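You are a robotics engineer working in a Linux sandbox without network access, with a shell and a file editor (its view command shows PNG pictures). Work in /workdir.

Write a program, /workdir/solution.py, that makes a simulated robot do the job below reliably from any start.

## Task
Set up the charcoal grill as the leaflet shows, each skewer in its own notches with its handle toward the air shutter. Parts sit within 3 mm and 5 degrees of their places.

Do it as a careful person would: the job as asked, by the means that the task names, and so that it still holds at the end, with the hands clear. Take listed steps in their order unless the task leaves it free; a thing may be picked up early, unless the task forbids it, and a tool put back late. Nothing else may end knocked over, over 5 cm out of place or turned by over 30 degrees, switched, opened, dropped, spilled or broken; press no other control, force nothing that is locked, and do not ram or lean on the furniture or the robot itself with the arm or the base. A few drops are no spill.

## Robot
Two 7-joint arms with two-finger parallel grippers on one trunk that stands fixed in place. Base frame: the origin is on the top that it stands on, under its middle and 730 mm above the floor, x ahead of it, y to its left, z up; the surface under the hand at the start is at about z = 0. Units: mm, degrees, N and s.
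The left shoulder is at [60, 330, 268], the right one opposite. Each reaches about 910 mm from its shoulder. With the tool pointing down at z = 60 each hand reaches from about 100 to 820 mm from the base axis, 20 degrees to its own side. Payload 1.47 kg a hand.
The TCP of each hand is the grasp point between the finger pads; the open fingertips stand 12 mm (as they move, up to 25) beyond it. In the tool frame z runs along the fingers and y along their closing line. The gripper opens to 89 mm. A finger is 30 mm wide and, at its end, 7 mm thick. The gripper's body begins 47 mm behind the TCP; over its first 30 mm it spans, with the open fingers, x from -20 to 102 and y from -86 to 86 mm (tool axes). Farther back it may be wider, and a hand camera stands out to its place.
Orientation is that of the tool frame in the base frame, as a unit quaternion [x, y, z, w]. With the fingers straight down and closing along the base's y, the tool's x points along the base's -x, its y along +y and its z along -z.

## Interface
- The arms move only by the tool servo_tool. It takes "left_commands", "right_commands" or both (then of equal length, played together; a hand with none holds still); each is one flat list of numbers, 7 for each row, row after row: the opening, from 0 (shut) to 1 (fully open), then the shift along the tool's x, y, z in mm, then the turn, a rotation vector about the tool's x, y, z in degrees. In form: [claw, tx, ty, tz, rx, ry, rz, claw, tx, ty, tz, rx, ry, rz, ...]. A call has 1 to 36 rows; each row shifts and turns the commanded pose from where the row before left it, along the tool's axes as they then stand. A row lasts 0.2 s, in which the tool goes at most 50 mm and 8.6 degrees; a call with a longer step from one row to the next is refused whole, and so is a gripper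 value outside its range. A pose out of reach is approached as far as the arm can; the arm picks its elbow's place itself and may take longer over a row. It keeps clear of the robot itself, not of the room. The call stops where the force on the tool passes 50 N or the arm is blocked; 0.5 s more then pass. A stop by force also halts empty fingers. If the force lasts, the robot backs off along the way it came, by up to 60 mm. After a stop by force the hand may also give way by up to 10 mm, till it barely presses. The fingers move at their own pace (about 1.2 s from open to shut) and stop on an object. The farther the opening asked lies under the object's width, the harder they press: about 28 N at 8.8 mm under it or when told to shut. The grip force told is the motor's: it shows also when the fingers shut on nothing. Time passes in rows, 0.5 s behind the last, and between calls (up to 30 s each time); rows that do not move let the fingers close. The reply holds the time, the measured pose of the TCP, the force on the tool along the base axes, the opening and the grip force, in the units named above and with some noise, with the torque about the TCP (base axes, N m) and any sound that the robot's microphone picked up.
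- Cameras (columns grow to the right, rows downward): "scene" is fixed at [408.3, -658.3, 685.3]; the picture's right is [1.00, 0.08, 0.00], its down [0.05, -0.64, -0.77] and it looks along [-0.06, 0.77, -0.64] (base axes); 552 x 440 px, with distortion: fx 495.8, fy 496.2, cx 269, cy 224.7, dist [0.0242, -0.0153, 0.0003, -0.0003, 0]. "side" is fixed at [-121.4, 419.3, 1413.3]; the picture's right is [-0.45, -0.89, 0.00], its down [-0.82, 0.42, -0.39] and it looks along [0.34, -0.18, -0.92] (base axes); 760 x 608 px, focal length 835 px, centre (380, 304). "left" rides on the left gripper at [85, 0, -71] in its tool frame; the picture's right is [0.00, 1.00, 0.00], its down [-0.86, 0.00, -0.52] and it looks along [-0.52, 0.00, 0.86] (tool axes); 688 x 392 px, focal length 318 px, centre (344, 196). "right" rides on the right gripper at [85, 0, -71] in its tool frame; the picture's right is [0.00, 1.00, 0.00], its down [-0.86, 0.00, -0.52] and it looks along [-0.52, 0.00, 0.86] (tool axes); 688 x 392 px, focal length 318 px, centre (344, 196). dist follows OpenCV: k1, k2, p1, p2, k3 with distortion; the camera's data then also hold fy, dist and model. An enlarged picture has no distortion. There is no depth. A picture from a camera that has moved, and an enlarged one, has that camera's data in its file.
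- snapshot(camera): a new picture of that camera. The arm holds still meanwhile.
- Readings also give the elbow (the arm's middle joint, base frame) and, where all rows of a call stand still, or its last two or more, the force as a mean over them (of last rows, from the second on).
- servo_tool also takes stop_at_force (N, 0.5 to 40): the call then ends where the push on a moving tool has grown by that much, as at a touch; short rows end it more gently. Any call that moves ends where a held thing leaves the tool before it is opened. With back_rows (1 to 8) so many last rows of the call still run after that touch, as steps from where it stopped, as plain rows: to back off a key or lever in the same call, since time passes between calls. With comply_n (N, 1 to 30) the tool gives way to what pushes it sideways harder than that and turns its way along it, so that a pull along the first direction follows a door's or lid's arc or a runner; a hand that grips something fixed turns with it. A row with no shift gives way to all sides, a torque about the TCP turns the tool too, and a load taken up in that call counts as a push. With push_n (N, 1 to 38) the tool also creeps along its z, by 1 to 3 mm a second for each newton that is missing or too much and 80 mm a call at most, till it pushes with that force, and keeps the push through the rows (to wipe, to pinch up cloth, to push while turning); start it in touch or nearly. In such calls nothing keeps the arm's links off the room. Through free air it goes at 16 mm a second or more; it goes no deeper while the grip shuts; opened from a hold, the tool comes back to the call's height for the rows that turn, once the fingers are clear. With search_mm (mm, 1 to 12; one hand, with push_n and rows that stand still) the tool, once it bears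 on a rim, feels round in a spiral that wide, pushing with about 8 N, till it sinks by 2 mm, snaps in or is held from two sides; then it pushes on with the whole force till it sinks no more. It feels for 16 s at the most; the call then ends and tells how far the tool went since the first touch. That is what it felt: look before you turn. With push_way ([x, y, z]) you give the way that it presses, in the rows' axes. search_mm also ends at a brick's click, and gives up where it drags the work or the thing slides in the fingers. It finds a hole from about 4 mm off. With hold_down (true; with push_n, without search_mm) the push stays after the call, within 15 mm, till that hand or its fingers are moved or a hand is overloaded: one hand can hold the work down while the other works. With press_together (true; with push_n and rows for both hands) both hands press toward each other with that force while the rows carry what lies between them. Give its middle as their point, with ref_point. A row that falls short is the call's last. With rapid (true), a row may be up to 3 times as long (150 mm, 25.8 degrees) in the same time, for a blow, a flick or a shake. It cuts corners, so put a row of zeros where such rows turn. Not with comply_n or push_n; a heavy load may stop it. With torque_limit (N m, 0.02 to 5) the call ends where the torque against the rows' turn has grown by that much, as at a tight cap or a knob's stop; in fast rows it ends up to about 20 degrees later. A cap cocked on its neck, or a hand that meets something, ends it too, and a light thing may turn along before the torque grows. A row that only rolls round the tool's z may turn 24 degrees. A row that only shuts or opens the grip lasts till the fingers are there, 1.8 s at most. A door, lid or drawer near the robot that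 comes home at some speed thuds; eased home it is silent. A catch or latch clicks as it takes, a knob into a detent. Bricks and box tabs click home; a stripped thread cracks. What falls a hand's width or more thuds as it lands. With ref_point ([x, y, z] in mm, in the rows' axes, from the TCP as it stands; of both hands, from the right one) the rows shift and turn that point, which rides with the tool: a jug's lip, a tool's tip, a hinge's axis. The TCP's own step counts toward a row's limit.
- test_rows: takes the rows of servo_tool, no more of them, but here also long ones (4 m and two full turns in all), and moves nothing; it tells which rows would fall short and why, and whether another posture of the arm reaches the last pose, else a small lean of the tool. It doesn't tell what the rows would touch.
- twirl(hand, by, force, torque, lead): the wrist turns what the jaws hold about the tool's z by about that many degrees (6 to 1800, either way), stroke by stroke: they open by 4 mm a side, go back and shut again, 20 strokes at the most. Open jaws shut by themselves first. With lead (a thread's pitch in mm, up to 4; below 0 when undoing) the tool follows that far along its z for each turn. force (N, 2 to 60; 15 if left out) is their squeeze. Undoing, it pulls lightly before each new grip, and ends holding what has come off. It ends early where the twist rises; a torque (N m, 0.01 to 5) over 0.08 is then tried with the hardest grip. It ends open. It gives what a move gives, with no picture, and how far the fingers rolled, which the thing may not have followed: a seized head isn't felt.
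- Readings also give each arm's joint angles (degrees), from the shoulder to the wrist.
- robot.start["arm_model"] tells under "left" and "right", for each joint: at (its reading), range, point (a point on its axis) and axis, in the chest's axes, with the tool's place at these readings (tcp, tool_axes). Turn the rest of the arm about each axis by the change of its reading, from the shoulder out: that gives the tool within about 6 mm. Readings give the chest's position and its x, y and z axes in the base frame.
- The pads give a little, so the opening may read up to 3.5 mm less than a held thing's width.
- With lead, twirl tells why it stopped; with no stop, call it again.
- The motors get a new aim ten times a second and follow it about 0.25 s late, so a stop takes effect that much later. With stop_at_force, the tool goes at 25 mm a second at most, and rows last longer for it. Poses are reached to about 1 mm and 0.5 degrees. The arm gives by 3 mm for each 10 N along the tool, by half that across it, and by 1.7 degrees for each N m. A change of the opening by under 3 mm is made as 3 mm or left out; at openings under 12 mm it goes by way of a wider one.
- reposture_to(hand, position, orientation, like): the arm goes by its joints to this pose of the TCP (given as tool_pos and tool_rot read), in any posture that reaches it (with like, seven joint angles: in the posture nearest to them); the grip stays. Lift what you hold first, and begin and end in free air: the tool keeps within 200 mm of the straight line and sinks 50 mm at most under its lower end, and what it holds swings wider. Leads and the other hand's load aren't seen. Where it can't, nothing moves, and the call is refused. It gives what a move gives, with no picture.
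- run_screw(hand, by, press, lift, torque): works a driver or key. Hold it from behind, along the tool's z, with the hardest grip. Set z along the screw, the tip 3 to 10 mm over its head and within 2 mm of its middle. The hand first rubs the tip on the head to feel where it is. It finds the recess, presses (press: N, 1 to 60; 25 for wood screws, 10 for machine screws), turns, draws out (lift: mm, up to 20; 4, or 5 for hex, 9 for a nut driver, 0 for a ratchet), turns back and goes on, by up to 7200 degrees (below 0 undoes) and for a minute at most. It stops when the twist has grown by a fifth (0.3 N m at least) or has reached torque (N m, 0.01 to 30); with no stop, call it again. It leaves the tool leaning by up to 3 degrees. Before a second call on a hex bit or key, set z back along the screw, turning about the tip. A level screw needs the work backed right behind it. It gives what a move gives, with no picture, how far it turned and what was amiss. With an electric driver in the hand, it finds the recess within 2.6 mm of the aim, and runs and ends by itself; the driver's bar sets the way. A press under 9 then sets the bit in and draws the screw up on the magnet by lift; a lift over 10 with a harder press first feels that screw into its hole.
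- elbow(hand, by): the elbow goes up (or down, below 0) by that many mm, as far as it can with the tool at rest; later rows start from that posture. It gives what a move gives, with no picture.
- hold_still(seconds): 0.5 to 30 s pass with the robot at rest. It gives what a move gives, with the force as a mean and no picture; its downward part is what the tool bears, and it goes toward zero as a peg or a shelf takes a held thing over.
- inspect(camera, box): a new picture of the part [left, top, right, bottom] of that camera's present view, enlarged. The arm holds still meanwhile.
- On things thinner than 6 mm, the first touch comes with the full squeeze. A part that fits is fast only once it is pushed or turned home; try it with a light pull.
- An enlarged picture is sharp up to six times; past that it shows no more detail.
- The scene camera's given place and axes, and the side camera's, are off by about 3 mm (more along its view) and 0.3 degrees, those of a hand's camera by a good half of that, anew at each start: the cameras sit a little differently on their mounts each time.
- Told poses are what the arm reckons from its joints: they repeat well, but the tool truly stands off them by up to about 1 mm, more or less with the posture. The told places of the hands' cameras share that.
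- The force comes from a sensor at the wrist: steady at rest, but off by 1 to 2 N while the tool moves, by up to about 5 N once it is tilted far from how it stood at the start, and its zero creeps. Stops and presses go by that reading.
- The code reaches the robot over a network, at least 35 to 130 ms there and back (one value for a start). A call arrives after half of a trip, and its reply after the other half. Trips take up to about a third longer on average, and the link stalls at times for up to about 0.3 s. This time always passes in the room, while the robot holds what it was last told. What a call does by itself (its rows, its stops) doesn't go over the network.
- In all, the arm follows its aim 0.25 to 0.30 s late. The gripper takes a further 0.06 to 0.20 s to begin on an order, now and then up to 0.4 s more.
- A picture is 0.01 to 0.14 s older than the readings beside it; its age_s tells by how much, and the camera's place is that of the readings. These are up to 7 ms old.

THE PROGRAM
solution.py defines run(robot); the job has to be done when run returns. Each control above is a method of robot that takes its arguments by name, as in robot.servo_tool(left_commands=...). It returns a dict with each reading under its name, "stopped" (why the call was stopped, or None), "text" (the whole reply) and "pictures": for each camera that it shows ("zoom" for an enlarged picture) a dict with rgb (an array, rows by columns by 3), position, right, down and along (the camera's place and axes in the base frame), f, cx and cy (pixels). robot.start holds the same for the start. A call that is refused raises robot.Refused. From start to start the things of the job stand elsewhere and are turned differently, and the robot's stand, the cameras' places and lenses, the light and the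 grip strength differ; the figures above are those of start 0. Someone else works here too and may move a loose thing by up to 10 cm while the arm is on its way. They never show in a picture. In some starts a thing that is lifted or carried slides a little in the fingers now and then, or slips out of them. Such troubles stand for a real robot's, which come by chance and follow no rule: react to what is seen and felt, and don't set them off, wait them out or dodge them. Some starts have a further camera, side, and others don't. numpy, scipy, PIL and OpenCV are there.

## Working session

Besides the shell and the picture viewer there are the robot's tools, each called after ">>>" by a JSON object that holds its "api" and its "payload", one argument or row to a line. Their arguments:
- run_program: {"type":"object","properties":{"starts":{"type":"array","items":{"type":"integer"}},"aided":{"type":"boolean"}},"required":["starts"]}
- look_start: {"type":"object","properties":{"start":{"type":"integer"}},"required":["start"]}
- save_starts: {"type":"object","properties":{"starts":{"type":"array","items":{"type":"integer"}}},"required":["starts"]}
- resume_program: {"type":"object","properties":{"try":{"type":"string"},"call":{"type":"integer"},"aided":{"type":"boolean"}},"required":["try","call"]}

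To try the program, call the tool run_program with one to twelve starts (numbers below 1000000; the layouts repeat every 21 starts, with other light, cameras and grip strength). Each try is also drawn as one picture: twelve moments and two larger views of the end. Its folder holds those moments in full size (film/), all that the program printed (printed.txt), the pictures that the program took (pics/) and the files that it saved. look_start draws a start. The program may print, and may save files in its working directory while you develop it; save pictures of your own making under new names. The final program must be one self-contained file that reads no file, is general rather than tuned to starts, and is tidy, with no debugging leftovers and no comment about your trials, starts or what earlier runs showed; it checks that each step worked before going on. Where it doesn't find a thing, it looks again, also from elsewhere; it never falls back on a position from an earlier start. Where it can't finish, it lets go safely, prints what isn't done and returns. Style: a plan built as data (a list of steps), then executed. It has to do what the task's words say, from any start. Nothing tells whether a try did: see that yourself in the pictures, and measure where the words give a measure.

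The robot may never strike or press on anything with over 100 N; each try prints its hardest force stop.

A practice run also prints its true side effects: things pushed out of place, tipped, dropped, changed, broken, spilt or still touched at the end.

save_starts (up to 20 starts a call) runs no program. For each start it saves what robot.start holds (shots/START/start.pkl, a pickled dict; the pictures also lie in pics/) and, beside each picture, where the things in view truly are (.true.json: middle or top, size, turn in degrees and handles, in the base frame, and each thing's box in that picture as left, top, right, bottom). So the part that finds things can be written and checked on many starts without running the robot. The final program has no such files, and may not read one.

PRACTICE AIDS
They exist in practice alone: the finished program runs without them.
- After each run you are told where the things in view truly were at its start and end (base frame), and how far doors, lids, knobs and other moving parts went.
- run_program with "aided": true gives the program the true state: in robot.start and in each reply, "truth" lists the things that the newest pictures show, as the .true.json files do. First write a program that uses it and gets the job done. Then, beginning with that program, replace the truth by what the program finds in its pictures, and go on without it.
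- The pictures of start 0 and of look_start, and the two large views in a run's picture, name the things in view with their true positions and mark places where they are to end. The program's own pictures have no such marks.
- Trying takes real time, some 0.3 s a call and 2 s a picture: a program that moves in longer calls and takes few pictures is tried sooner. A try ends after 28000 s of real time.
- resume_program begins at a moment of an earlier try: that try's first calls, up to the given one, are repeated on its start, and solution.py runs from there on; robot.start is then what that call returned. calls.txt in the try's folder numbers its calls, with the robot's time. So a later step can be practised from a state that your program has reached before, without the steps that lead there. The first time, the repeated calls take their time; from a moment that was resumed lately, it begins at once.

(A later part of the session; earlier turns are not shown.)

```bash
cd /workdir; cat src/f_body.py src/g_scene.py
```

```text
# ---------------------------------------------------------------- moving

# The arms travel above the low air, where a thing may have been moved to, and until the leaflet is found, above the far air.
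LOW_AIR = (AS_IS, np.array([box((130, 760), 900, (0, 135))]))
FAR_AIR = (AS_IS, np.array([box((480, 760), 900, (0, 280))]))


class Trouble(Exception):
    """A try at a step went wrong; the step can be tried again."""


class Dropped(Trouble):
    pass


class Hand:
    """One arm with its gripper and its camera."""

    def __init__(self, name, start):
        self.name, self.side = name, 1 if name == 'left' else -1
        self.arm = Arm(start['arm_model'][name], np.array(start['chest position']))
        self.mount, self.table_colour = CAMERA, None
        self.asked = FULL_OPENING
        self.load = self.grasp = self.grip = None       # the thing held, by which grasp, and its pose in the tool frame
        self.read(start)

    def read(self, reply):
        self.tool = frame(reply[self.name + '_tool_pos'], *Rotation.from_quat(reply[self.name + '_tool_rot']).as_matrix().T)
        self.joints = np.array(reply[self.name + '_joint angles'])
        self.opening, self.squeeze = reply[self.name + '_grip_width'], reply[self.name + '_grip_force']
        self.force, self.moment = np.array(reply[self.name + '_ft_force']), np.array(reply[self.name + '_moment'])
        if self.load:
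            self.load.pose = self.tool @ self.grip

    def grips(self, grasp):
        return grasp.width / 2 < self.opening < grasp.width + 3 and self.squeeze > 1


class Body:
    """Moves the two arms clear of each other, the room and the things."""

    def __init__(self, robot):
        self.robot = robot
        self.hands = [Hand(name, robot.start) for name in ('left', 'right')]
        self.things = []
        self.walls = [(AS_IS, np.array([box((760, 1000), 2000, (0, 1500)), box(1000, (715, 1000), (0, 1500))]))]
        self.keep_off = [LOW_AIR, FAR_AIR]

    def other(self, hand):
        return next(other for other in self.hands if other is not hand)

    def holder(self, thing):
        return next((hand for hand in self.hands if hand.load is thing), None)

    def call(self, control, **arguments):
        """Calls a control of the robot and takes in its readings. Returns why it was stopped, or None."""
        reply = getattr(self.robot, control)(**arguments)
        for hand in self.hands:
            hand.read(reply)
        trace(self, control, arguments, reply)  #D
        for hand in self.hands:
            if hand.load and (not hand.grips(hand.grasp) or 'left the tool' in (reply['stopped'] or '')):
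                thing, hand.load = hand.load, None
                raise Dropped(f'the {thing.name} slipped out of the fingers')
        return reply['stopped']

    def gaps(self, hand, joints, opening, other_joints=None, ignoring=(), avoiding=()):
        """For each posture, how far the gripper with its load and the arm are from the things, and both from the other arm."""
        other = self.other(hand)
        obstacles = [TABLE, TRUNK, other.arm.column, *self.walls, *avoiding,
                     *solids(thing for thing in self.things if thing is not hand.load and thing not in ignoring)]
        points, radii = hand_points(round(opening))
        if hand.load and hand.load not in ignoring:
            carried = apply(hand.grip, hand.load.kind.shape.points)
            points, radii = np.vstack([points, carried]), np.r_[radii, np.zeros(len(carried))]
        tools, balls, sizes = hand.arm.link_spheres(joints)
        other_tool, other_balls, _ = other.arm.link_spheres(other.joints if other_joints is None else other_joints)
        obstacles.append((other_tool[0], np.array([box((-60, 110), 88, (-150, 25))])))
        points = apply(tools, points)
        return np.array([clearance(obstacles + [hand.arm.column], points, radii), clearance(obstacles, balls, sizes),
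                         np.minimum(ball_gaps(points[:, ::5], 10, other_balls[0], sizes), ball_gaps(balls, sizes, other_balls[0], sizes))])

    def room(self, hand, joints):
        """For each posture on a journey, the least distance from everything."""
        return self.gaps(hand, joints, hand.opening, avoiding=self.keep_off).min(0)

    def route(self, hand, goal):
        """The postures of the shortest free way that is found to the goal posture, or None."""
        @lru_cache(None)
        def free(a, b):
            steps = np.linspace(a, b, int(np.abs(np.subtract(b, a)).max() / 3) + 2)
            gaps = self.room(hand, steps)
            ramp = np.arange(len(steps)) * 2
            return (gaps >= np.minimum(np.minimum(gaps[0] + ramp, gaps[-1] + ramp[::-1]) - 2.5, 18)).all()

        def higher(joints):
            tool = hand.arm.forward(joints)[0][0]
            postures, strains = hand.arm.solve([raised(tool, by) for by in (70, 150, 250)], joints)
            folded = [np.r_[joints[0], lean, 0, bend, 0, 180 - lean - bend, joints[6]] for lean, bend in FOLDED]
            return [tuple(q) for q in (joints, *postures[strains < np.inf], *folded)]

        if free(tuple(hand.joints), tuple(goal)):
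            return [goal]
        starts, ends = higher(hand.joints), higher(goal)
        ways = [(starts[0], a, b, ends[0]) for a in starts for b in ends]
        ways += [(starts[0], tuple(np.add(a, b) / 2), ends[0]) for a, b in zip(starts[:0:-1], ends[:0:-1])]
        for way in sorted(ways, key=lambda way: norm(np.diff(way, axis=0) * EFFORT, axis=1).sum()):
            if all(self.room(hand, q)[0] > 18 for q in way[1:-1] if q not in (way[0], way[-1])) and all(map(free, way, way[1:])):
                return [np.array(b) for a, b in zip(way, way[1:]) if a != b]
        return None

    def travel(self, hand, goal, joints=None):
        """Takes the tool to a pose by way of free air, in the given posture or the usual one."""
        if joints is None:
            joints, strain = (values[0] for values in hand.arm.solve(goal))
            if strain == np.inf:
                raise Trouble(f'the {hand.name} arm does not reach there')
        way = self.route(hand, joints)
        if way is None:
            raise Trouble(f'the {hand.name} arm has no free way')
        stations = []
        for a, b in zip([hand.joints, *way], way):
            stations += list(np.linspace(a, b, int(np.abs((b - a) * EFFORT).max() / 60) + 2)[1:])
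        for station in stations:
            T = goal if station is stations[-1] else hand.arm.forward(station)[0][0]
            try:
                stopped = self.call('reposture_to', hand=hand.name, position=T[:3, 3].tolist(), like=station.tolist(),
                                    orientation=Rotation.from_matrix(T[:3, :3]).as_quat().tolist())
            except self.robot.Refused as e:
                note('refused', e)  #D
                stopped = self.follow(hand, [*hand.arm.forward(np.linspace(hand.joints, station, 8)[1:-1])[0], T])
            if stopped:
                raise Trouble(f'the {hand.name} arm was stopped on its way: {stopped}')

    def follow(self, hand, poses, step=20.0, **options):
        """Moves the tool along straight lines through the poses, step mm a row. Returns why it was stopped, or None."""
        rows = []
        before = hand.tool  #D
        for A, B in zip([hand.tool, *poses], poses):
            whole = offset(A, B)
            count = max(1, math.ceil(max(norm(whole[:3]) / step, norm(whole[3:]) / 6)))
            between = [A @ nudge(whole * i / count) for i in range(count + 1)]
            rows += [[hand.asked / FULL_OPENING, *offset(a, b)] for a, b in zip(between, between[1:])]
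        for first in range(0, len(rows), 36):
            stopped = self.call('servo_tool', **{hand.name + '_commands': np.ravel(rows[first:first + 36]).tolist()}, **options)
            landed(hand, before, poses[-1], stopped, options)  #D
            if stopped:
                return stopped
        return None

    def move(self, hand, goal, step=20.0, **options):
        """Moves the tool straight through what should be free air."""
        stopped = self.follow(hand, [goal], step, **options)
        if stopped:
            raise Trouble(f'the {hand.name} arm was stopped: {stopped}')
        error = offset(hand.tool, goal)
        if norm(error[:3]) > 4 or norm(error[3:]) > 3:
            raise Trouble(f'the {hand.name} arm falls short')

    def adjust(self, hand, goal):
        """Takes out what is left of the arm's own error."""
        for _ in range(4):
            error = offset(hand.tool, goal)
            if norm(error[:3]) > 0.7 or norm(error[3:]) > 0.3:
                self.move(hand, goal)

    def feel_down(self, hand):
        """Presses the load lightly down and feels round until it sinks in."""
        self.call('servo_tool', **{hand.name + '_commands': [hand.asked / FULL_OPENING, 0, 0, 0, 0, 0, 0] * 3},
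                  push_n=4, search_mm=3, push_way=(-hand.tool[2, :3]).tolist())

    def set_fingers(self, hand, opening):
        hand.asked = opening
        self.call('servo_tool', **{hand.name + '_commands': [opening / FULL_OPENING, 0, 0, 0, 0, 0, 0]})

    def parking(self, hand):
        """The posture in which an arm is out of the other one's way and sight."""
        postures = np.array([(hand.arm.sense * hand.side * turn, lean, 0, bend, 0, 180 - lean - bend, hand.joints[6])
                             for turn, lean, bend in ((105, 0, 85), (100, -25, 115), (50, -25, 115))])
        room = clearance(self.walls, apply(hand.arm.forward(postures)[0], hand_points(FULL_OPENING)[0]))
        return postures[np.argmax(room > 30)]

    def park(self, hand):
        joints = self.parking(hand)
        if np.abs(joints - hand.joints).max() > 10:
            self.travel(hand, hand.arm.forward(joints)[0][0], joints)

    def reach(self, hand, goals, costs):
        """Takes the tool to the one of the goals that costs least, with the way there. Returns its index, or None."""
        joints, strains = hand.arm.solve(goals)
        totals = costs + strains + norm((joints - hand.joints) * EFFORT, axis=1) / 80
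        for i in np.argsort(totals)[:25]:
            if totals[i] < np.inf and self.room(hand, joints[i])[0] > 18 and self.route(hand, joints[i]):
                self.travel(hand, goals[i], joints[i])
                return i
        return None


# ---------------------------------------------------------------- keeping track of the things

SURE = 0.16         # a fit with less sureness than this is not trusted
FAINT = 0.09        # with less than this, a thing is not where it was expected
STATIONS = ((420, -60, 180), (420, 240, 180), (400, 530, 180), (240, 560, 0), (250, 130, 0))    # x, y to the own side, heading


class Eyes:
    """Finds the things with the hand cameras and keeps their poses up to date."""

    def __init__(self, body):
        self.body, self.things = body, body.things
        self.low = self.high = None     # the corners of the table

    def others(self, thing):
        return [other for other in self.things if other is not thing]

    def picture(self, hand):
        self.body.call('hold_still', seconds=0.7)
        picture = Picture(self.body.robot.snapshot(camera=hand.name)['pictures'][hand.name], hand.tool, hand.opening, hand.mount)
        if hand.table_colour is not None:
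            picture.balance(hand.table_colour)
        keep(self, hand, picture)  #D
        return picture

    def overview(self, hand):
        """Pictures of the hand's side of the table from high above. The first ones also calibrate its camera."""
        self.body.park(self.body.other(hand))
        pictures = []
        for x, y, toward in STATIONS:
            spot = np.array([x, y * hand.side, 0.0])
            goals = [view(spot + z * Z + out * X, spot, toward + turn) for z in (520, 470) for out in (0, 70) for turn in (0, 30, -30)]
            if self.body.reach(hand, goals, np.arange(len(goals)) / 2) is not None:
                pictures.append(self.picture(hand))
        if hand.table_colour is None:
            hand.table_colour = table_colour(pictures)
            for picture in pictures:
                picture.balance(hand.table_colour)
            hand.mount = camera_mount(pictures)
            for picture in pictures:
                picture.mount = hand.mount
        return pictures

    def survey(self, wanted):
        """Finds all the things, given as (name, kind, the kind of thing that it may lie on)."""
        pictures = [picture for hand in self.body.hands for picture in self.overview(hand)]
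        right, left = table_ends(pictures)
        self.low, self.high = np.array([20, right + 10]), np.array([730, left - 10])
        self.body.walls = [(AS_IS, np.array([box((760, 1000), 2000, (0, 1500)), box(1000, (left + 225, 2000), (0, 1500))]))]
        for name, kind, support in wanted:
            T, sureness = find(kind, pictures, self.low, self.high, self.things, [t for t in self.things if t.kind is support])
            if T is None:
                raise Trouble(f'the {name} is not to be seen')
            self.things.append(Thing(name, kind, T))
            report(self.things[-1], sureness)  #D
        self.body.keep_off = [LOW_AIR]

    def look(self, hand, point, distance, count=2):
        """Pictures of a point from several directions."""
        self.body.park(self.body.other(hand))
        ways = [(pose(z=toward) @ pose(y=-lean))[:3, 2] for toward in range(0, 360, 30) for lean in (15, 35)]
        towards = np.repeat(range(0, 360, 30), 2)
        goals = [view(point + distance * way, point + 0.12 * distance * pose(z=toward)[:3, 0], toward) for way, toward in zip(ways, towards)]
        tall = [thing for thing in self.things if thing.kind.tall and norm(thing.middle - point) > 60]
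        around = point + 50 * np.array([X, -X, Y, -Y, Z / 5])
        costs = np.array([sum(hidden_by(boxes, apply(inv(T), around), apply(inv(T), point + distance * way)).sum()
                              for T, boxes in solids(tall)) for way in ways], float)
        pictures = []
        for _ in range(count):
            chosen = self.body.reach(hand, goals, costs)
            if chosen is not None:
                pictures.append(self.picture(hand))
                costs = costs + 10 * np.maximum(np.dot(ways, ways[chosen]) - 0.75, 0) * 4
        return pictures

    def shift(self, thing, T):
        """Gives a thing its new pose; what lies in the grill goes with the grill."""
        for other in self.others(thing):
            if thing.kind is GRILL and other.seated:
                other.pose = T @ inv(thing.pose) @ other.pose
        thing.pose = T

    def check(self, thing, pictures, doubt=2.0):
        """Fits a thing about where it is thought to be. Returns its pose, the sureness and how much of it shows."""
        rest = min(thing.kind.rests, key=lambda rest: norm(rest[2, :3] - thing.pose[2, :3]))
        spread = (doubt, doubt, doubt / 2 if thing.kind.grasps else 0.6, *thing.kind.wobble, doubt / 2)
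        return measure(thing.kind.shape, thing.pose, pictures, spread, self.others(thing), thing.pose @ inv(rest) @ pose(rest[2, 3] * Z))

    def seek(self, thing, pictures, within):
        """Looks for a thing in the pictures, up to so far from where it was. Returns the sureness."""
        others, reach = self.others(thing), within + thing.kind.radius
        low, high = np.maximum(thing.pose[:2, 3] - reach, self.low), np.minimum(thing.pose[:2, 3] + reach, self.high)
        options = [self.check(thing, pictures)[:2], find(thing.kind, pictures, low, high, others, others if thing.kind.grasps else ())]
        T, sureness = max(options, key=lambda option: option[1])
        if sureness > SURE:
            self.shift(thing, T)
        report(thing, sureness)  #D
        return sureness

    def review(self, pictures):
        """Checks all the things that the pictures show well, and finds again those that have been moved."""
        for thing in self.things:
            if not thing.seated and not self.body.holder(thing) and max(picture.sees(thing.middle[None])[0] for picture in pictures):
                T, sureness, share = self.check(thing, pictures)
                if share > 0.6 and sureness > SURE:
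                    self.shift(thing, T)
                elif share > 0.6:
                    self.seek(thing, pictures, 110)

    def nearest_hand(self, point):
        free = [hand for hand in self.body.hands if not hand.load]
        return min(free, key=lambda hand: abs(norm(point[:2] - hand.arm.shoulder[:2]) - 380))

    def locate(self, thing):
        """Looks at a thing from near by; where it is gone, from higher up, and then over the whole table."""
        for distance, within in ((290, 40), (400, 150)):
            pictures = self.look(self.nearest_hand(thing.middle), thing.middle, distance)
            if pictures and self.seek(thing, pictures, within) > SURE:
                return self.review(pictures)
        pictures += [picture for hand in self.body.hands if not hand.load for picture in self.overview(hand)]
        self.review(pictures)
        if self.seek(thing, pictures, 2000) <= SURE:
            raise Trouble(f'the {thing.name} is not to be seen')
```

```bash
cd /workdir; cat src/d_vision.py src/d_search.py
```

```text
# ---------------------------------------------------------------- pictures

class Picture:
    """A hand camera's picture, with the tool's pose and what of the gripper is in the way."""

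    def __init__(self, shot, tool, opening, mount):
        rgb = shot['rgb'].astype(np.float32)
        self.tool, self.mount = tool, mount
        self.fingers = finger_boxes(opening) + [0, 0, 0, 2, 2, 2, 0]
        self.f, self.centre = shot['f'], np.array([shot['cx'], shot['cy']]) - 0.5
        self.size = np.array(rgb.shape[1::-1])
        tone = cv2.GaussianBlur(np.sqrt(255 * rgb), (0, 0), 0.7)
        self.tone = 2 * tone - tone.mean(-1, keepdims=True)
        logs = np.log(cv2.GaussianBlur(rgb, (0, 0), 0.7) + 4)
        self.colour = np.dstack([logs.mean(-1), logs[..., 0] - logs[..., 1], logs[..., 1] - logs[..., 2]])

    def balance(self, table):
        """Makes the colours relative to the table's, whose brightness follows the camera's exposure."""
        self.colour -= table
        some = self.colour[::4, ::4].reshape(-1, 3)
        some = some[(np.abs(some) < [0.6, 0.035, 0.035]).all(1), 0]
        self.colour[..., 0] -= np.percentile(np.r_[some, np.zeros(500)], 60)

    @property
    def pose(self):
        return self.tool @ self.mount

    def pixels(self, points):
        """Where points of the base frame fall in the picture, and how far ahead of the camera they are."""
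        local = apply(inv(self.pose), points)
        depth = np.maximum(local[..., 2], 1)
        return local[..., :2] / depth[..., None] * self.f + self.centre, depth

    def on_level(self, pixels, z):
        """The x and y at which the sight lines through the pixels reach a height."""
        rays = np.c_[(pixels - self.centre) / self.f, np.ones(len(pixels))] @ self.pose[:3, :3].T
        return self.pose[:2, 3] + rays[:, :2] * (z - self.pose[2, 3]) / np.minimum(rays[:, 2:], -0.01)

    @cached_property
    def edge_pixels(self):
        """The pixels on edges, with the edges' directions and strengths."""
        dx, dy = (cv2.Sobel(self.tone, -1, *order) / 4 for order in ((1, 0), (0, 1)))
        xx, yy, xy = ((a * b).sum(-1) for a, b in ((dx, dx), (dy, dy), (dx, dy)))
        slope, turn = np.sqrt(xx + yy), np.arctan2(2 * xy, xx - yy) / 2
        pixels, normals = np.dstack(np.meshgrid(*map(np.arange, self.size))), np.dstack([np.cos(turn), np.sin(turn)])
        crest = (slope > 8) & (slope >= sample(slope, pixels + normals)) & (slope > sample(slope, pixels - normals))
        return pixels[crest], normals[crest][:, ::-1] * [1, -1], (slope[crest] - 5) / (slope[crest] + 15)

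    def sees(self, points, screens=()):
        """Which of the points are in the picture, hidden neither by the fingers nor by the screens (poses and boxes)."""
        pixels, depth = self.pixels(points)
        seen = (depth > 25) & (pixels > 3).all(1) & (pixels < self.size - 4).all(1)
        for T, boxes in [(self.tool, self.fingers), *screens]:
            back = inv(T)
            seen[seen] = ~hidden_by(boxes, apply(back, points[seen]), apply(back, self.pose[:3, 3]))
        return seen


def sample(image, pixels):
    pixels = pixels.astype(np.float32)
    return cv2.remap(image, pixels[..., 0], pixels[..., 1], cv2.INTER_LINEAR, borderMode=cv2.BORDER_REPLICATE)


class Traces:
    """What a picture shows across each visible edge sample of a shape, up to reach mm to either side."""

    def __init__(self, picture, shape, T, screens, reach, most=2000, across=None):
        eye = picture.pose[:3, 3]
        points, sides, shows = shape.outline(apply(inv(T), eye))
        points, sides, along = apply(T, points), sides @ T[:3, :3].T, shape.edges[:, 3:6] @ T[:3, :3].T
        shows &= np.abs((unit(points - eye) * along).sum(1)) < 0.97
        if across is not None:
            shows &= np.abs(along @ across) < 0.8
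        shows[shows] = picture.sees(points[shows], screens)
        self.index = np.flatnonzero(shows)[::1 + shows.sum() // most]
        self.points, self.sides = points[self.index], sides[self.index]
        if len(self.index) == 0:
            return
        pixels = picture.pixels(self.points)[0]
        tangents = unit(picture.pixels(self.points + 0.1 * along[self.index])[0] - pixels)
        normals = tangents[:, ::-1] * [1, -1]
        gain = ((picture.pixels(self.points + 0.1 * self.sides)[0] - pixels) * normals).sum(1) * 10
        normals *= np.sign(gain)[:, None]
        self.pixels, self.normals, self.step = pixels, normals, 0.5 / np.abs(gain)      # mm per half pixel
        self.half = int(reach / np.median(self.step)) + 4
        steps = np.arange(-self.half - 3, self.half + 4) / 2
        lines = pixels[:, None] + steps[:, None] * normals[:, None]
        tone = sum(sample(picture.tone, lines + shift * tangents[:, None]) for shift in (-1.5, 0, 1.5)) / 3
        slope = norm(tone[:, 4:] - tone[:, :-4], axis=-1)
        before, here, after = slope[:, :-2], slope[:, 1:-1], slope[:, 2:]
        inside = likeness(sample(picture.colour, lines[:, :-6]), shape.colours[self.index, None])
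        strength = np.maximum(here - 3, 0) / (here + 10) * (0.3 + 0.7 * inside)
        self.peaks = np.where((here >= before) & (here > after), strength, 0)
        fine = (before - after) / (2 * np.minimum(before - 2 * here + after, -1e-6))
        self.offsets = (np.arange(-self.half, self.half + 1) + np.clip(fine, -0.5, 0.5)) * self.step[:, None]

    def rates(self, about):
        """How far each sample moves outward, in mm, for each mm and degree that the shape moves in the frame about."""
        sides = self.sides @ about[:3, :3]
        return np.c_[sides, np.radians(np.cross(apply(inv(about), self.points), sides))]

    def support(self, shifts, tolerance):
        """For each column of shifts (mm), the sum of the edge strengths found that near to the samples."""
        ramp = np.arange(self.peaks.shape[1]) * (self.step / (tolerance + 3 * self.step))[:, None]
        field = np.maximum(np.maximum.accumulate(self.peaks + ramp, 1) - ramp,
                           np.maximum.accumulate((self.peaks - ramp)[:, ::-1], 1)[:, ::-1] + ramp)
        columns = np.clip(shifts / self.step[:, None] + (self.half + 0.5), 0, 2 * self.half).astype(int)
        return np.take_along_axis(field, columns, 1).sum(0)

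    def nearest(self, tolerance):
        """For each sample, how far out the best edge near it lies, how strong that is, and its weight in a fit."""
        width = (tolerance + 2 * self.step)[:, None]
        votes = self.peaks / (1 + (self.offsets / width) ** 2) ** 2
        rows, best = np.arange(len(votes)), votes.argmax(1)
        return self.offsets[rows, best], votes[rows, best], votes[rows, best] / (1 + (4 * self.step) ** 2)


def fit(shape, T, pictures, spread, screens=(), about=None):
    """Moves a shape from T onto its edges in the pictures. spread holds the likely error in the frame about.

    Returns the pose, the strength of its edges all round (0 to 1) and how many edge samples were in view."""
    about = pose(T[:3, 3]) if about is None else about
    spread, moved, random = np.array(spread, float), np.zeros(6), np.random.default_rng(0)
    size = np.median(norm(apply(inv(about) @ T, shape.edges[:, :3]), axis=1))
    doubt = max(spread[:3].max(), np.radians(spread[3:]).max() * size)

    def placed():
        return about @ nudge(moved) @ inv(about) @ T

    def traces(reach, most):
        found = [Traces(p, shape, placed(), screens, reach, most) for p in pictures]
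        return [t for t in found if len(t.index)]

    for scale in (1.0, 0.3) if doubt > 2.5 else (1.0,):
        found = traces(3 * doubt * scale, 60 + 400 // len(pictures))
        count, best = sum(len(t.index) for t in found), np.zeros(6)
        for share in (scale, scale / 2, scale / 4) if count else ():
            tries = best + np.vstack([np.zeros(6), random.normal(size=(700, 6)) * spread * share])
            score = sum(t.support(t.rates(about) @ tries.T, doubt * share) for t in found) / count
            best = tries[np.argmax(score - 0.003 * (((moved + tries) / spread) ** 2).sum(1))]
        moved += best
    for tolerance in (1.0, 0.6, 0.4, 0.4):
        found = traces(2.0, 2000)
        if not found:
            return T, 0.0, 0
        rates = np.vstack([t.rates(about) for t in found])
        errors, votes, weights = np.hstack([t.nearest(tolerance) for t in found])
        normal = rates.T @ (weights[:, None] * rates) + np.diag(spread ** -2)
        moved += np.linalg.solve(normal, rates.T @ (weights * errors) - moved / spread ** 2)
    sectors = shape.sectors[np.concatenate([t.index for t in found])]
    counts = np.bincount(sectors)
    strengths = np.bincount(sectors, votes) / np.maximum(counts, 1)
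    return placed(), math.exp(np.average(np.log(strengths + 0.02), weights=counts / (counts + 8))), len(votes)


def slid(shape, T, pictures, screens, reach):
    """Slides a shape lengthwise, by up to reach mm, to where the edges across it fit best."""
    way = T[:3, np.ptp(shape.points, axis=0).argmax()]
    shifts = np.arange(-reach, reach + 0.1, 0.5)
    found = [Traces(p, shape, T, screens, reach, across=way) for p in pictures]
    score = sum(t.support(np.outer(t.sides @ way, shifts), 0.7) for t in found if len(t.index)) + 1e-3
    return pose(way * shifts[np.argmax(score * (1 - 0.1 * np.abs(shifts) / reach))]) @ T


def colour_match(shape, T, pictures, screens):
    """How well the shape's faces have their colours in the pictures (0 to 1), and the most of them that one shows."""
    points, scores, most = apply(T, shape.faces), [[0]], 0
    for picture in pictures:
        facing = shape.facing(apply(inv(T), picture.pose[:3, 3]))
        seen = np.flatnonzero(facing)[picture.sees(points[facing], screens)]
        if len(seen):
            colours = sample(picture.colour, picture.pixels(points[seen])[0][None])[0]
            scores.append(likeness(colours, shape.face_colours[seen]))
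            most = max(most, len(seen) / facing.sum())
    return np.concatenate(scores).mean(), most


class Chart:
    """What some pictures show of a region besides the known things, as maps from above at any height."""

    CELL, WAYS = 4, 12

    def __init__(self, pictures, low, high, known=()):
        self.pictures, self.known, self.low = pictures, known, np.array(low, float)
        xs, ys = (np.arange(a, b, self.CELL) for a, b in zip(low, high))
        self.grid = np.stack(np.meshgrid(xs, ys, [0.0], indexing='ij'), -1)[:, :, 0]
        self.seen, self.maps = {}, {}

    def weights(self, z):
        """How much each picture counts in each cell at this height."""
        if z not in self.seen:
            coarse = self.grid[1::3, 1::3] + z * Z
            screens = solids(thing for thing in self.known if thing.kind.tall)
            self.seen[z] = [p.sees(coarse.reshape(-1, 3), screens).reshape(coarse.shape[:2]) for p in self.pictures]
        seen = np.array([cv2.resize(np.float32(s), self.grid.shape[1::-1]) for s in self.seen[z]])
        return zip(self.pictures, seen / (seen.sum(0) + 0.4))

    @cached_property
    def strange_edges(self):
        """For each picture, the edge pixels that belong to none of the known things."""
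        strange = {}
        for picture in self.pictures:
            mask = np.zeros(picture.size, np.uint8)
            for thing in self.known:
                points, _, shows = thing.kind.shape.outline(apply(inv(thing.pose), picture.pose[:3, 3]))
                points = apply(thing.pose, points[shows])
                mask[tuple(np.rint(picture.pixels(points[picture.sees(points)])[0]).astype(int).T)] = 1
            free = cv2.dilate(mask, None)[tuple(picture.edge_pixels[0].T)] == 0
            strange[picture] = [values[free] for values in picture.edge_pixels]
        return strange

    def edges(self, z):
        """For each direction, the map of the edges that run that way."""
        if z not in self.maps:
            total = 0
            for picture, weight in self.weights(z):
                pixels, tangents, strengths = self.strange_edges[picture]
                points = picture.on_level(pixels, z)
                ways = picture.on_level(pixels + tangents, z) - points
                ways = np.rint(np.arctan2(ways[:, 1], ways[:, 0]) / np.pi * self.WAYS).astype(int) % self.WAYS
                cells = np.rint((points - self.low) / self.CELL).astype(int)
                inside = (cells >= 0).all(1) & (cells < weight.shape).all(1)
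                layer = np.zeros((*weight.shape, self.WAYS), np.float32)
                np.maximum.at(layer, (*cells[inside].T, ways[inside]), strengths[inside])
                layer = np.maximum(layer, 0.7 * np.maximum(np.roll(layer, 1, 2), np.roll(layer, -1, 2)))
                total = total + weight[..., None] * np.maximum(layer, 0.7 * cv2.dilate(layer, None))
            self.maps[z] = np.moveaxis(total - 0.5 * cv2.blur(total, (9, 9)), 2, 0).copy()
        return self.maps[z]

    def colour(self, z, index):
        """The map of a colour of the palette."""
        if (z, index) not in self.maps:
            points = self.grid + z * Z
            self.maps[z, index] = sum(weight * likeness(sample(p.colour, p.pixels(points)[0]), index) for p, weight in self.weights(z))
        return self.maps[z, index]

    def total(self, marks, yaw):
        """With a thing's origin in each cell and at this yaw, the mean of the maps under its marks."""
        rows, columns = self.grid.shape[:2]
        total, turn = np.zeros((rows, columns), np.float32), pose(z=yaw)[:2, :2] / self.CELL
        for point, way, colour in marks:
            i, j = np.rint(turn @ point[:2]).astype(int)
            z = 6 * round(point[2] / 6)
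            if abs(i) < rows and abs(j) < columns:
                layer = self.colour(z, colour) if way is None else self.edges(z)[round((way + yaw) / 180 * self.WAYS) % self.WAYS]
                total[max(-i, 0):rows + min(-i, 0), max(-j, 0):columns + min(-j, 0)] += (
                    layer[max(i, 0):rows + min(i, 0), max(j, 0):columns + min(j, 0)])
        return total / max(len(marks), 1)

    def gaps(self, z, obstacles):
        """How far each cell at this height is from the obstacles."""
        coarse = self.grid[1::3, 1::3] + z * Z
        gaps = clearance(obstacles, coarse.reshape(-1, 1, 3), enough=100.0).reshape(coarse.shape[:2])
        return cv2.resize(gaps, self.grid.shape[1::-1])

    def candidates(self, kind, rest, allowed):
        """The best few ground poses in the allowed cells for a thing lying as rest, each with its score."""
        edges, faces, beside = top_view(kind.shape, rest)
        size = max(norm(point[:2]) for point, *_ in edges)
        period = 180 if len(kind.twins) > 1 and np.allclose(rest[:3, :3], np.eye(3)) else 360
        yaws = np.linspace(0, period, int(period * np.clip(size / 400, 1 / 6, 1 / 2.5)), endpoint=False)
        peaks, found = [], []
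        for yaw in yaws:
            tint = np.maximum(self.total(faces, yaw) - 0.5 * self.total(beside, yaw), 0)
            score = self.total(edges, yaw) * np.sqrt(cv2.dilate(tint, None) + 0.02) * allowed
            for _ in range(4):
                i, j = np.unravel_index(score.argmax(), score.shape)
                peaks.append((score[i, j], self.grid[i, j], yaw))
                score[max(i - 5, 0):i + 6, max(j - 5, 0):j + 6] = -1
        for peak in sorted(peaks, key=lambda peak: -peak[0]):
            if len(found) < 8 and all(norm(peak[1] - at) > 22 or 30 < (peak[2] - yaw) % period < period - 30 for _, at, yaw in found):
                found.append(peak)
        return [(score, pose(at, z=yaw)) for score, at, yaw in found]


def top_view(shape, T):
    """What to look for from above, as (point, heading, colour): the edges, the faces, and spots just beside the shape."""
    def some(rows, count):
        return np.random.default_rng(0).permutation(np.flatnonzero(rows))[:count]

    eye = apply(inv(T), T[:3, 3] + 2000 * Z)
    points, sides, shows = shape.outline(eye)
    points, sides, ways = apply(T, points), sides @ T[:3, :3].T, shape.edges[:, 3:6] @ T[:3, :3].T
    shows &= np.abs(ways[:, 2]) < 0.6
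    beside = points + 7 * sides
    outside = shows & ~hidden_by(shape.boxes, apply(inv(T), beside - 300 * Z), eye, 3)
    colour = np.bincount(shape.face_colours).argmax()
    return ([(points[i], heading(ways[i]), None) for i in some(shows, 50)],
            [(apply(T, shape.faces[i]), None, shape.face_colours[i]) for i in some(shape.facing(eye), 25)],
            [(beside[i], None, colour) for i in some(outside, 15)])


def has_room(kind, T, others):
    """Whether a thing can lie like that: on something, not inside anything, and not in the place of one of its kind."""
    gap = clearance([TABLE, *solids(others)], apply(T, kind.shape.faces)[None])[0]
    middle = apply(T, kind.shape.faces.mean(0))[None, None]
    return -4 < gap < 13 and clearance(solids(t for t in others if t.kind is kind), middle)[0] > 5


def measure(shape, T, pictures, spread, others, about=None):
    """Fits a thing's shape to the pictures. Returns its pose, how sure that is and how much of it shows (both 0 to 1)."""
    T, strength, count = fit(shape, T, pictures, spread, solids(others), about)
    tint, share = colour_match(shape, T, pictures, solids(others))
    if DEBUG: DEBUG.append((strength, count, tint, share, T))  #D
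    return T, strength * count / (count + 15) * math.sqrt(tint), share


def find(kind, pictures, low, high, others, supports=()):
    """The pose in a region, on the table or on a support, in which a thing fits the pictures best, and how sure it is."""
    options = []
    for level in {0}.union(*(thing.kind.levels for thing in supports)):
        under = [thing for thing in supports if level in thing.kind.levels]
        chart = Chart(pictures, low, high, [thing for thing in others if thing not in under])
        allowed = (chart.gaps(level + 3, solids(chart.known)) > 0) & (chart.gaps(level, solids(under) or [TABLE]) < 40)
        options += [(score, raised(ground, level), rest) for rest in kind.rests if allowed.any()
                    for score, ground in chart.candidates(kind, raised(rest, level), allowed)]
    options = sorted((o for o in options if has_room(kind, o[1] @ o[2], others)), key=lambda option: -option[0])

    def measured(ground, rest):
        spread = (2.5, 2.5, 2.5 if kind.grasps else 0.5, *kind.wobble, 1.5)
        T, sureness, _ = measure(kind.shape, ground @ rest, pictures, spread, others, ground @ pose(rest[2, 3] * Z))
        return sureness, T @ inv(rest), rest

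    def best(count):
        return sorted(found, key=lambda option: -option[0])[:count]

    found = [measured(ground, rest) for score, ground, rest in options[:8] if score > 0.55 * options[0][0]]
    for _, ground, rest in best(2):
        found.append(measured(slid(kind.shape, ground @ rest, pictures, solids(others), 35) @ inv(rest), rest))
    for _, ground, rest in best(1) if len(kind.twins) == 1 else ():
        found.append(measured(ground @ HALF_TURN, rest))
    return next(((ground @ rest, sureness) for sureness, ground, rest in best(1)), (None, 0.0))


def table_colour(pictures):
    grid = np.stack(np.meshgrid(np.arange(100, 700, 10), np.arange(-400, 520, 10), [0]), -1).reshape(-1, 3)
    return np.median(np.vstack([sample(p.colour, p.pixels(grid[p.sees(grid)])[0][None])[0]
                                for p in pictures]), 0)


def table_ends(pictures):
    """The y of the table's right and left end."""
    chart = Chart(pictures, (150, -1000), (700, 1100))
    ys = chart.grid[0, :, 1]
    shown = sum(weight for _, weight in chart.weights(0)).sum(0)
    covered = np.cumsum(np.clip(chart.colour(0, 0).sum(0) - 0.2 * shown - 1, -10, 10))
    return ys[covered[ys < 0].argmin()], ys[covered.argmax()]


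def camera_mount(pictures):
    """Where a camera sits on its tool, from the open fingers in its pictures."""
    start, views = pose(-CAMERA[:3, 3]), [copy.copy(picture) for picture in pictures]
    for picture in views:
        picture.tool, picture.fingers = start, picture.fingers[:0]
    return inv(fit(finger_shape(), start, views, (1.3, 1.3, 1.3, 0.15, 0.15, 0.15), about=AS_IS)[0]) @ start @ CAMERA
```

```bash
cd /workdir; ls dev runs; cat dev/hooks.py dev/build.py dev/ed.py dev/res.py dev/ov.py dev/t_plan.py dev/rp.py
```

```text
dev:
base.py
build.py
ed.py
g1.py
g_fing.py
g_grill.py
g_parts.py
geofit.py
grillpar.pkl
hooks.py
k0.py
known.pkl
leaf.py
leaf2.py
lib.py
mk_known.py
mont.py
mounts.pkl
ov.py
py
res.py
rp.py
survey_tail.py
sv.py
t0.py
t1.py
t2.py
t3.py
t4.py
t5.py
t_find.py
t_plan.py
tr.py
x1.py
x2.py
x3.py

runs:
003_start0
004_start0
005_start9
006_start9
007_start0
007_start9
008_start1
008_start10
008_start11
008_start2
008_start3
008_start4
008_start5
008_start6
008_start7
008_start8
009_start12
009_start13
009_start14
009_start15
009_start16
009_start17
009_start18
009_start19
009_start20
010_start0
010_start3
011_start0
012_start0
013_start0
013_start3
014_start3
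015_start3
016_start0
016_start11
016_start12
016_start16
017_start12
018_start12
019_start12
020_start12
021_start12
022_start12
023_start0
024_start12
025_start12
026_start12
027_start12
028_start12


import pickle, time, traceback, sys
np.set_printoptions(precision=2, suppress=True, linewidth=220)
DEBUG = None
LOG = open('log.txt', 'w'); KEPT = []; STATE = dict(clock=0, truth={}, calls=0, cpu=time.process_time())
def note(*a):
    print(f"[{STATE['calls']} {STATE['clock']:.0f}s]", *[round(float(x), 2) if isinstance(x, (float, np.floating)) else x for x in a], file=LOG, flush=True)
def trace(body, control, arguments, reply):
    STATE['clock'] = reply['clock']; STATE['calls'] += 1
    if reply['stopped'] and 'stop_at_force' not in arguments: note('STOPPED', control, reply['stopped'])
    with open('replies.txt', 'a') as f: print(STATE['calls'], control, {k: (len(v) // 7, np.round(v[:7], 2).tolist()) if 'commands' in k else v for k, v in arguments.items() if k not in ('like', 'position', 'orientation')}, reply['text'].replace('\n', ' | '), file=f)
def keep(eyes, hand, picture):
    STATE['calls'] += 1
    with open('kept.pkl', 'ab') as f:
        pickle.dump(dict(call=STATE['calls'], hand=hand.name, tool=picture.tool, opening=hand.opening, mount=hand.mount, table=hand.table_colour, joints=[h.joints for h in eyes.body.hands],
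                         load=hand.load and eyes.things.index(hand.load), bounds=(eyes.low,eyes.high), walls=eyes.body.walls, things=[(t.name, t.pose, t.seated) for t in eyes.things]), f)
def landed(hand, before, goal, stopped, options):
    with open('landed.pkl', 'ab') as f: pickle.dump((STATE['calls'], hand.name, before, goal, hand.tool, stopped, options), f)
def report(thing, sureness):
    note('seen', thing.name, thing.pose[:3, 3].round(1), round(heading(thing.pose[:, 0]), 1), 'up', thing.pose[2, :3], sureness)
_run = run
def run(robot):
    try: _run(robot)
    except Exception:
        print(traceback.format_exc()[-700:]); note(traceback.format_exc())
    note('cpu', time.process_time() - STATE['cpu'])
import sys,re
parts=['a_geometry','b_shapes','c_arm','c_things','d_vision','d_search','f_body','g_scene','h_job']
s=''.join(open(f'/workdir/src/{p}.py').read() for p in parts)
if 'final' in sys.argv:
    s=''.join(l for l in s.splitlines(True) if not l.rstrip().endswith('#D'))
else:
    s+=open('/workdir/dev/hooks.py').read()
    for a in sys.argv[1:]: s+='\n'+open(a).read()
compile(s,'solution.py','exec'); open('/workdir/solution.py','w').write(s); print(len(s.splitlines()),'lines')
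def sub(f,a,b,n=1):
    f='/workdir/'+('src/'+next(p for p in ('a_geometry','b_shapes','c_arm','c_things','d_vision','d_search','f_body','g_scene','h_job') if p.endswith(f))+'.py' if '/' not in f else f)
    s=open(f).read(); assert a in s,(f,a); open(f,'w').write(s.replace(a,b,n))
def between(f,a,b,new):
    f='/workdir/src/'+next(p for p in ('a_geometry','b_shapes','c_arm','c_things','d_vision','d_search','f_body','g_scene','h_job') if p.endswith(f))+'.py'
    s=open(f).read(); i=s.index(a); j=s.index(b,i+1) if b else len(s); open(f,'w').write(s[:i]+new+s[j:])
"""res.py RUN CALL TAIL : dev solution that restores the state kept at CALL and runs go(job) of TAIL"""
import sys,pickle,base64,subprocess,re
run,call,tail=sys.argv[1],int(sys.argv[2]),sys.argv[3]
f=open(f'/workdir/runs/{run}/kept.pkl','rb'); K=[]
while True:
    try: K.append(pickle.load(f))
    except EOFError: break
e=[k for k in K if k['call']<=call][-1]; print('call',e['call'])
st=pickle.load(open(f"/workdir/shots/{int(run.split('start')[1])%21}/start.pkl",'rb'))
e['arm_model']=st['arm_model']; e['cal']={k['hand']:(k['mount'],k['table']) for k in K if k['table'] is not None}
blob=base64.b64encode(pickle.dumps(e)).decode()
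open('/tmp/tail.py','w').write(f'''
import base64
E=pickle.loads(base64.b64decode("{blob}"))
def _run(robot):
    class R:
        start={{**robot.hold_still(seconds=0.5),'arm_model':E['arm_model']}}
        def __getattr__(s,n): return getattr(robot,n)
    job=Job(R()); b=job.body; KIND={{n:k for n,k,*_ in SCENE}}; STATE['calls']=E['call']+1; STATE['base']=E['call']
    job.things+=[Thing(t[0],KIND[t[0]],*t[1:]) for t in E['things']]
    job.eyes.low,job.eyes.high=E.get('bounds',(np.array([20,-500]),np.array([730,790]))); b.keep_off=[LOW_AIR]; b.walls=E.get('walls',b.walls)
    for h in b.hands:
        h.mount,h.table_colour=E['cal'][h.name]
        if h.name==E['hand'] and E['load'] is not None:
            h.load=job.things[E['load']]; h.grip=inv(h.tool)@h.load.pose; h.asked=0
            h.grasp=min(h.load.kind.grasps,key=lambda g:norm(offset(inv(g.tool),h.grip)))
    go(job,next(h for h in b.hands if h.name==E['hand']))
'''+open(tail).read())
subprocess.run(['python3','/workdir/dev/build.py','/tmp/tail.py'])
from lib import *
import glob
KIND={n:k for n,k,_ in SCENE}
def kept(run):
    f=open(f'/workdir/runs/{run}/kept.pkl','rb'); out=[]
    while True:
        try: out.append(pickle.load(f))
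        except EOFError: break
    files=sorted(x for x in glob.glob(f'/workdir/runs/{run}/pics/*.png') if not x.split('/')[-1].startswith('000'))
    files.sort(key=lambda x:int(x.split('/')[-1].split('_')[0]))
    for e,x in zip(out,files): e['file']=x
    for e in out:
        if e['table'] is None: e['table'],e['mount']=next(((o['table'],o['mount']) for o in out if o['hand']==e['hand'] and o['table'] is not None),(None,CAMERA))
    return out
def pic(e):
    rgb=cv2.imread(e['file'])[:,:,::-1].copy(); p=Picture(dict(rgb=rgb,f=317.7,cx=344,cy=196),e['tool'],e['opening'],e['mount']); p.rgb=rgb
    if e['table'] is not None: p.balance(e['table'])
    return p
def things(e): return [Thing(n,KIND[n],T,s) for n,T,s in e['things']]
def draw(e,on=True,zoom=1):
    p=pic(e); th=things(e); im=(255*(p.rgb[:,:,::-1]/255.)**.7).astype(np.uint8)
    if zoom!=1: im=cv2.resize(im,None,fx=zoom,fy=zoom,interpolation=cv2.INTER_CUBIC)
    for t in th if on else ():
        tr=Traces(p,t.kind.shape,t.pose,solids(o for o in th if o is not t),2)
        if not len(tr.index): continue
        _,v,w=tr.nearest(.4); P=(tr.pixels+.5)*zoom-.5
        for a,n,vv in zip(P,tr.normals,v):
            tt=n[::-1]*[1,-1]*1.2; cv2.line(im,tuple(((a-tt)*16).astype(int)),tuple(((a+tt)*16).astype(int)),(0,255,0) if vv>.2 else (0,0,255),1,cv2.LINE_AA,4)
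    cv2.putText(im,str(e['call']),(3,14),0,.5,(0,0,255),1); return im
if __name__=='__main__':
    ims=[]
    for a in sys.argv[1:]:
        if '_' in a: K=kept(a)
        else: ims.append(draw(min(K,key=lambda e:abs(e['call']-int(a.rstrip('n')))),not a.endswith('n')))
    mont(ims,'v/a.png',2)
from t_find import *
class Fake:
    class Refused(Exception): pass
    def __init__(s,d): s.start=d['start']
KN=pickle.load(open('dev/known.pkl','rb'))
def setup(i):
    job=Job(Fake(sv.load(i))); job.things+=[Thing(n,dict(ORDER)[n],T) for n,T in KN[i]]
    left=488 if i==16 else 790; job.eyes.low,job.eyes.high=np.array([20,left-1290]),np.array([730,left])
    job.body.walls=[(AS_IS, np.array([box((760, 1000), 2000, (0, 1500)), box(1000, (left + 225, 2000), (0, 1500))]))]; job.body.keep_off=[LOW_AIR]
    return job
def why(job,th,T):
    b=job.body
    for h in b.hands:
        rows=[]
        for k,g in enumerate(th.kind.grasps):
            q,st=h.arm.solve(T@g.tool); o=b.other(h)
            if st[0]==np.inf: continue
            obs={'table':[TABLE],'trunk':[TRUNK],'col':[h.arm.column,o.arm.column],'wall':b.walls,**{t.name:solids([t]) for t in job.things if t is not th}}
            P,r=hand_points(round(g.opening)); _,B,s=h.arm.link_spheres(q)
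            f={n:clearance(ob,apply((T@g.tool)[None],P),r)[0] for n,ob in obs.items()}; l={n:clearance(ob,B,s)[0] for n,ob in obs.items() if n!='col'}
            ff,ll,_=b.gaps(h,q,g.opening,b.parking(o),[th])
            rows.append((-min(ff[0],ll[0]),h.name,k,st.round(1),ff.round(),ll.round(),{n:round(float(v)) for n,v in f.items() if v<2},{n:round(float(v)) for n,v in l.items() if v<0}))
        for r in sorted(rows,key=lambda r:r[0])[:2]: print('    ',*r[1:])
for i in map(int,sys.argv[1:]) if __name__=='__main__' else ():
    job=setup(i)
    out=[]; lib.note=lambda *a: out.append(a); t0=time.time(); s=f'{i:2d} '
    for step in PLAN:
        th=next(t for t in job.things if t.kind is step.kind and not t.seated)
        try:
            for k in range(3):
                out.clear(); h,g,goal=job.choose(th,step)
                if goal is None: break
                th.pose=goal; s+=f'(stage {out[-1][1][0]}{out[-1][2]} {out[0][6]:.0f}->{out[-1][-1]:.1f} {goal[0,3]:.0f},{goal[1,3]:.0f})'
            s+=f'{th.name[:4]} {h.name[0]}{out[0][3]} {out[0][6]:.1f} | '
        except Trouble as e:
            s+=f'{th.name[:4]} FAIL | '; pk=out[0][8].min()==np.inf; print(i,th.name,'pick' if pk else 'put',th.pose[:3,3],round(heading(th.pose[:,0]))); why(job,th,th.pose if pk else raised(job.grill.pose@step.place,step.drop))
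        th.pose=job.grill.pose@step.place; th.seated=True
    if 'FAIL' not in s and ('stage' in s or os.environ.get('ALL')): print(s,f'{time.time()-t0:.0f}s',flush=True)
import sys,re
run,a,b=sys.argv[1],int(sys.argv[2]),int(sys.argv[3])
for l in open(f'/workdir/runs/{run}/replies.txt'):
    n=int(l.split()[0])
    if a<=n<=b:
        h='left' if "'left" in l.split('}')[0] else 'right'
        g=lambda k:(re.search(h+'_'+k+r': (\[.*?\]|[-\d.]+)',l) or [0,''])[1]
        extra=[x for x in l.split('}',1)[1].split(' | ') if not re.match(r'\s*(left_|right_|clock|chest)',x)]
        print(l.split('}')[0].replace('_commands','')[:110],g('tool_pos'),g('tool_rot'),g('ft_force'),g('moment'),g('grip_width'),' '.join(extra)[:130])
```

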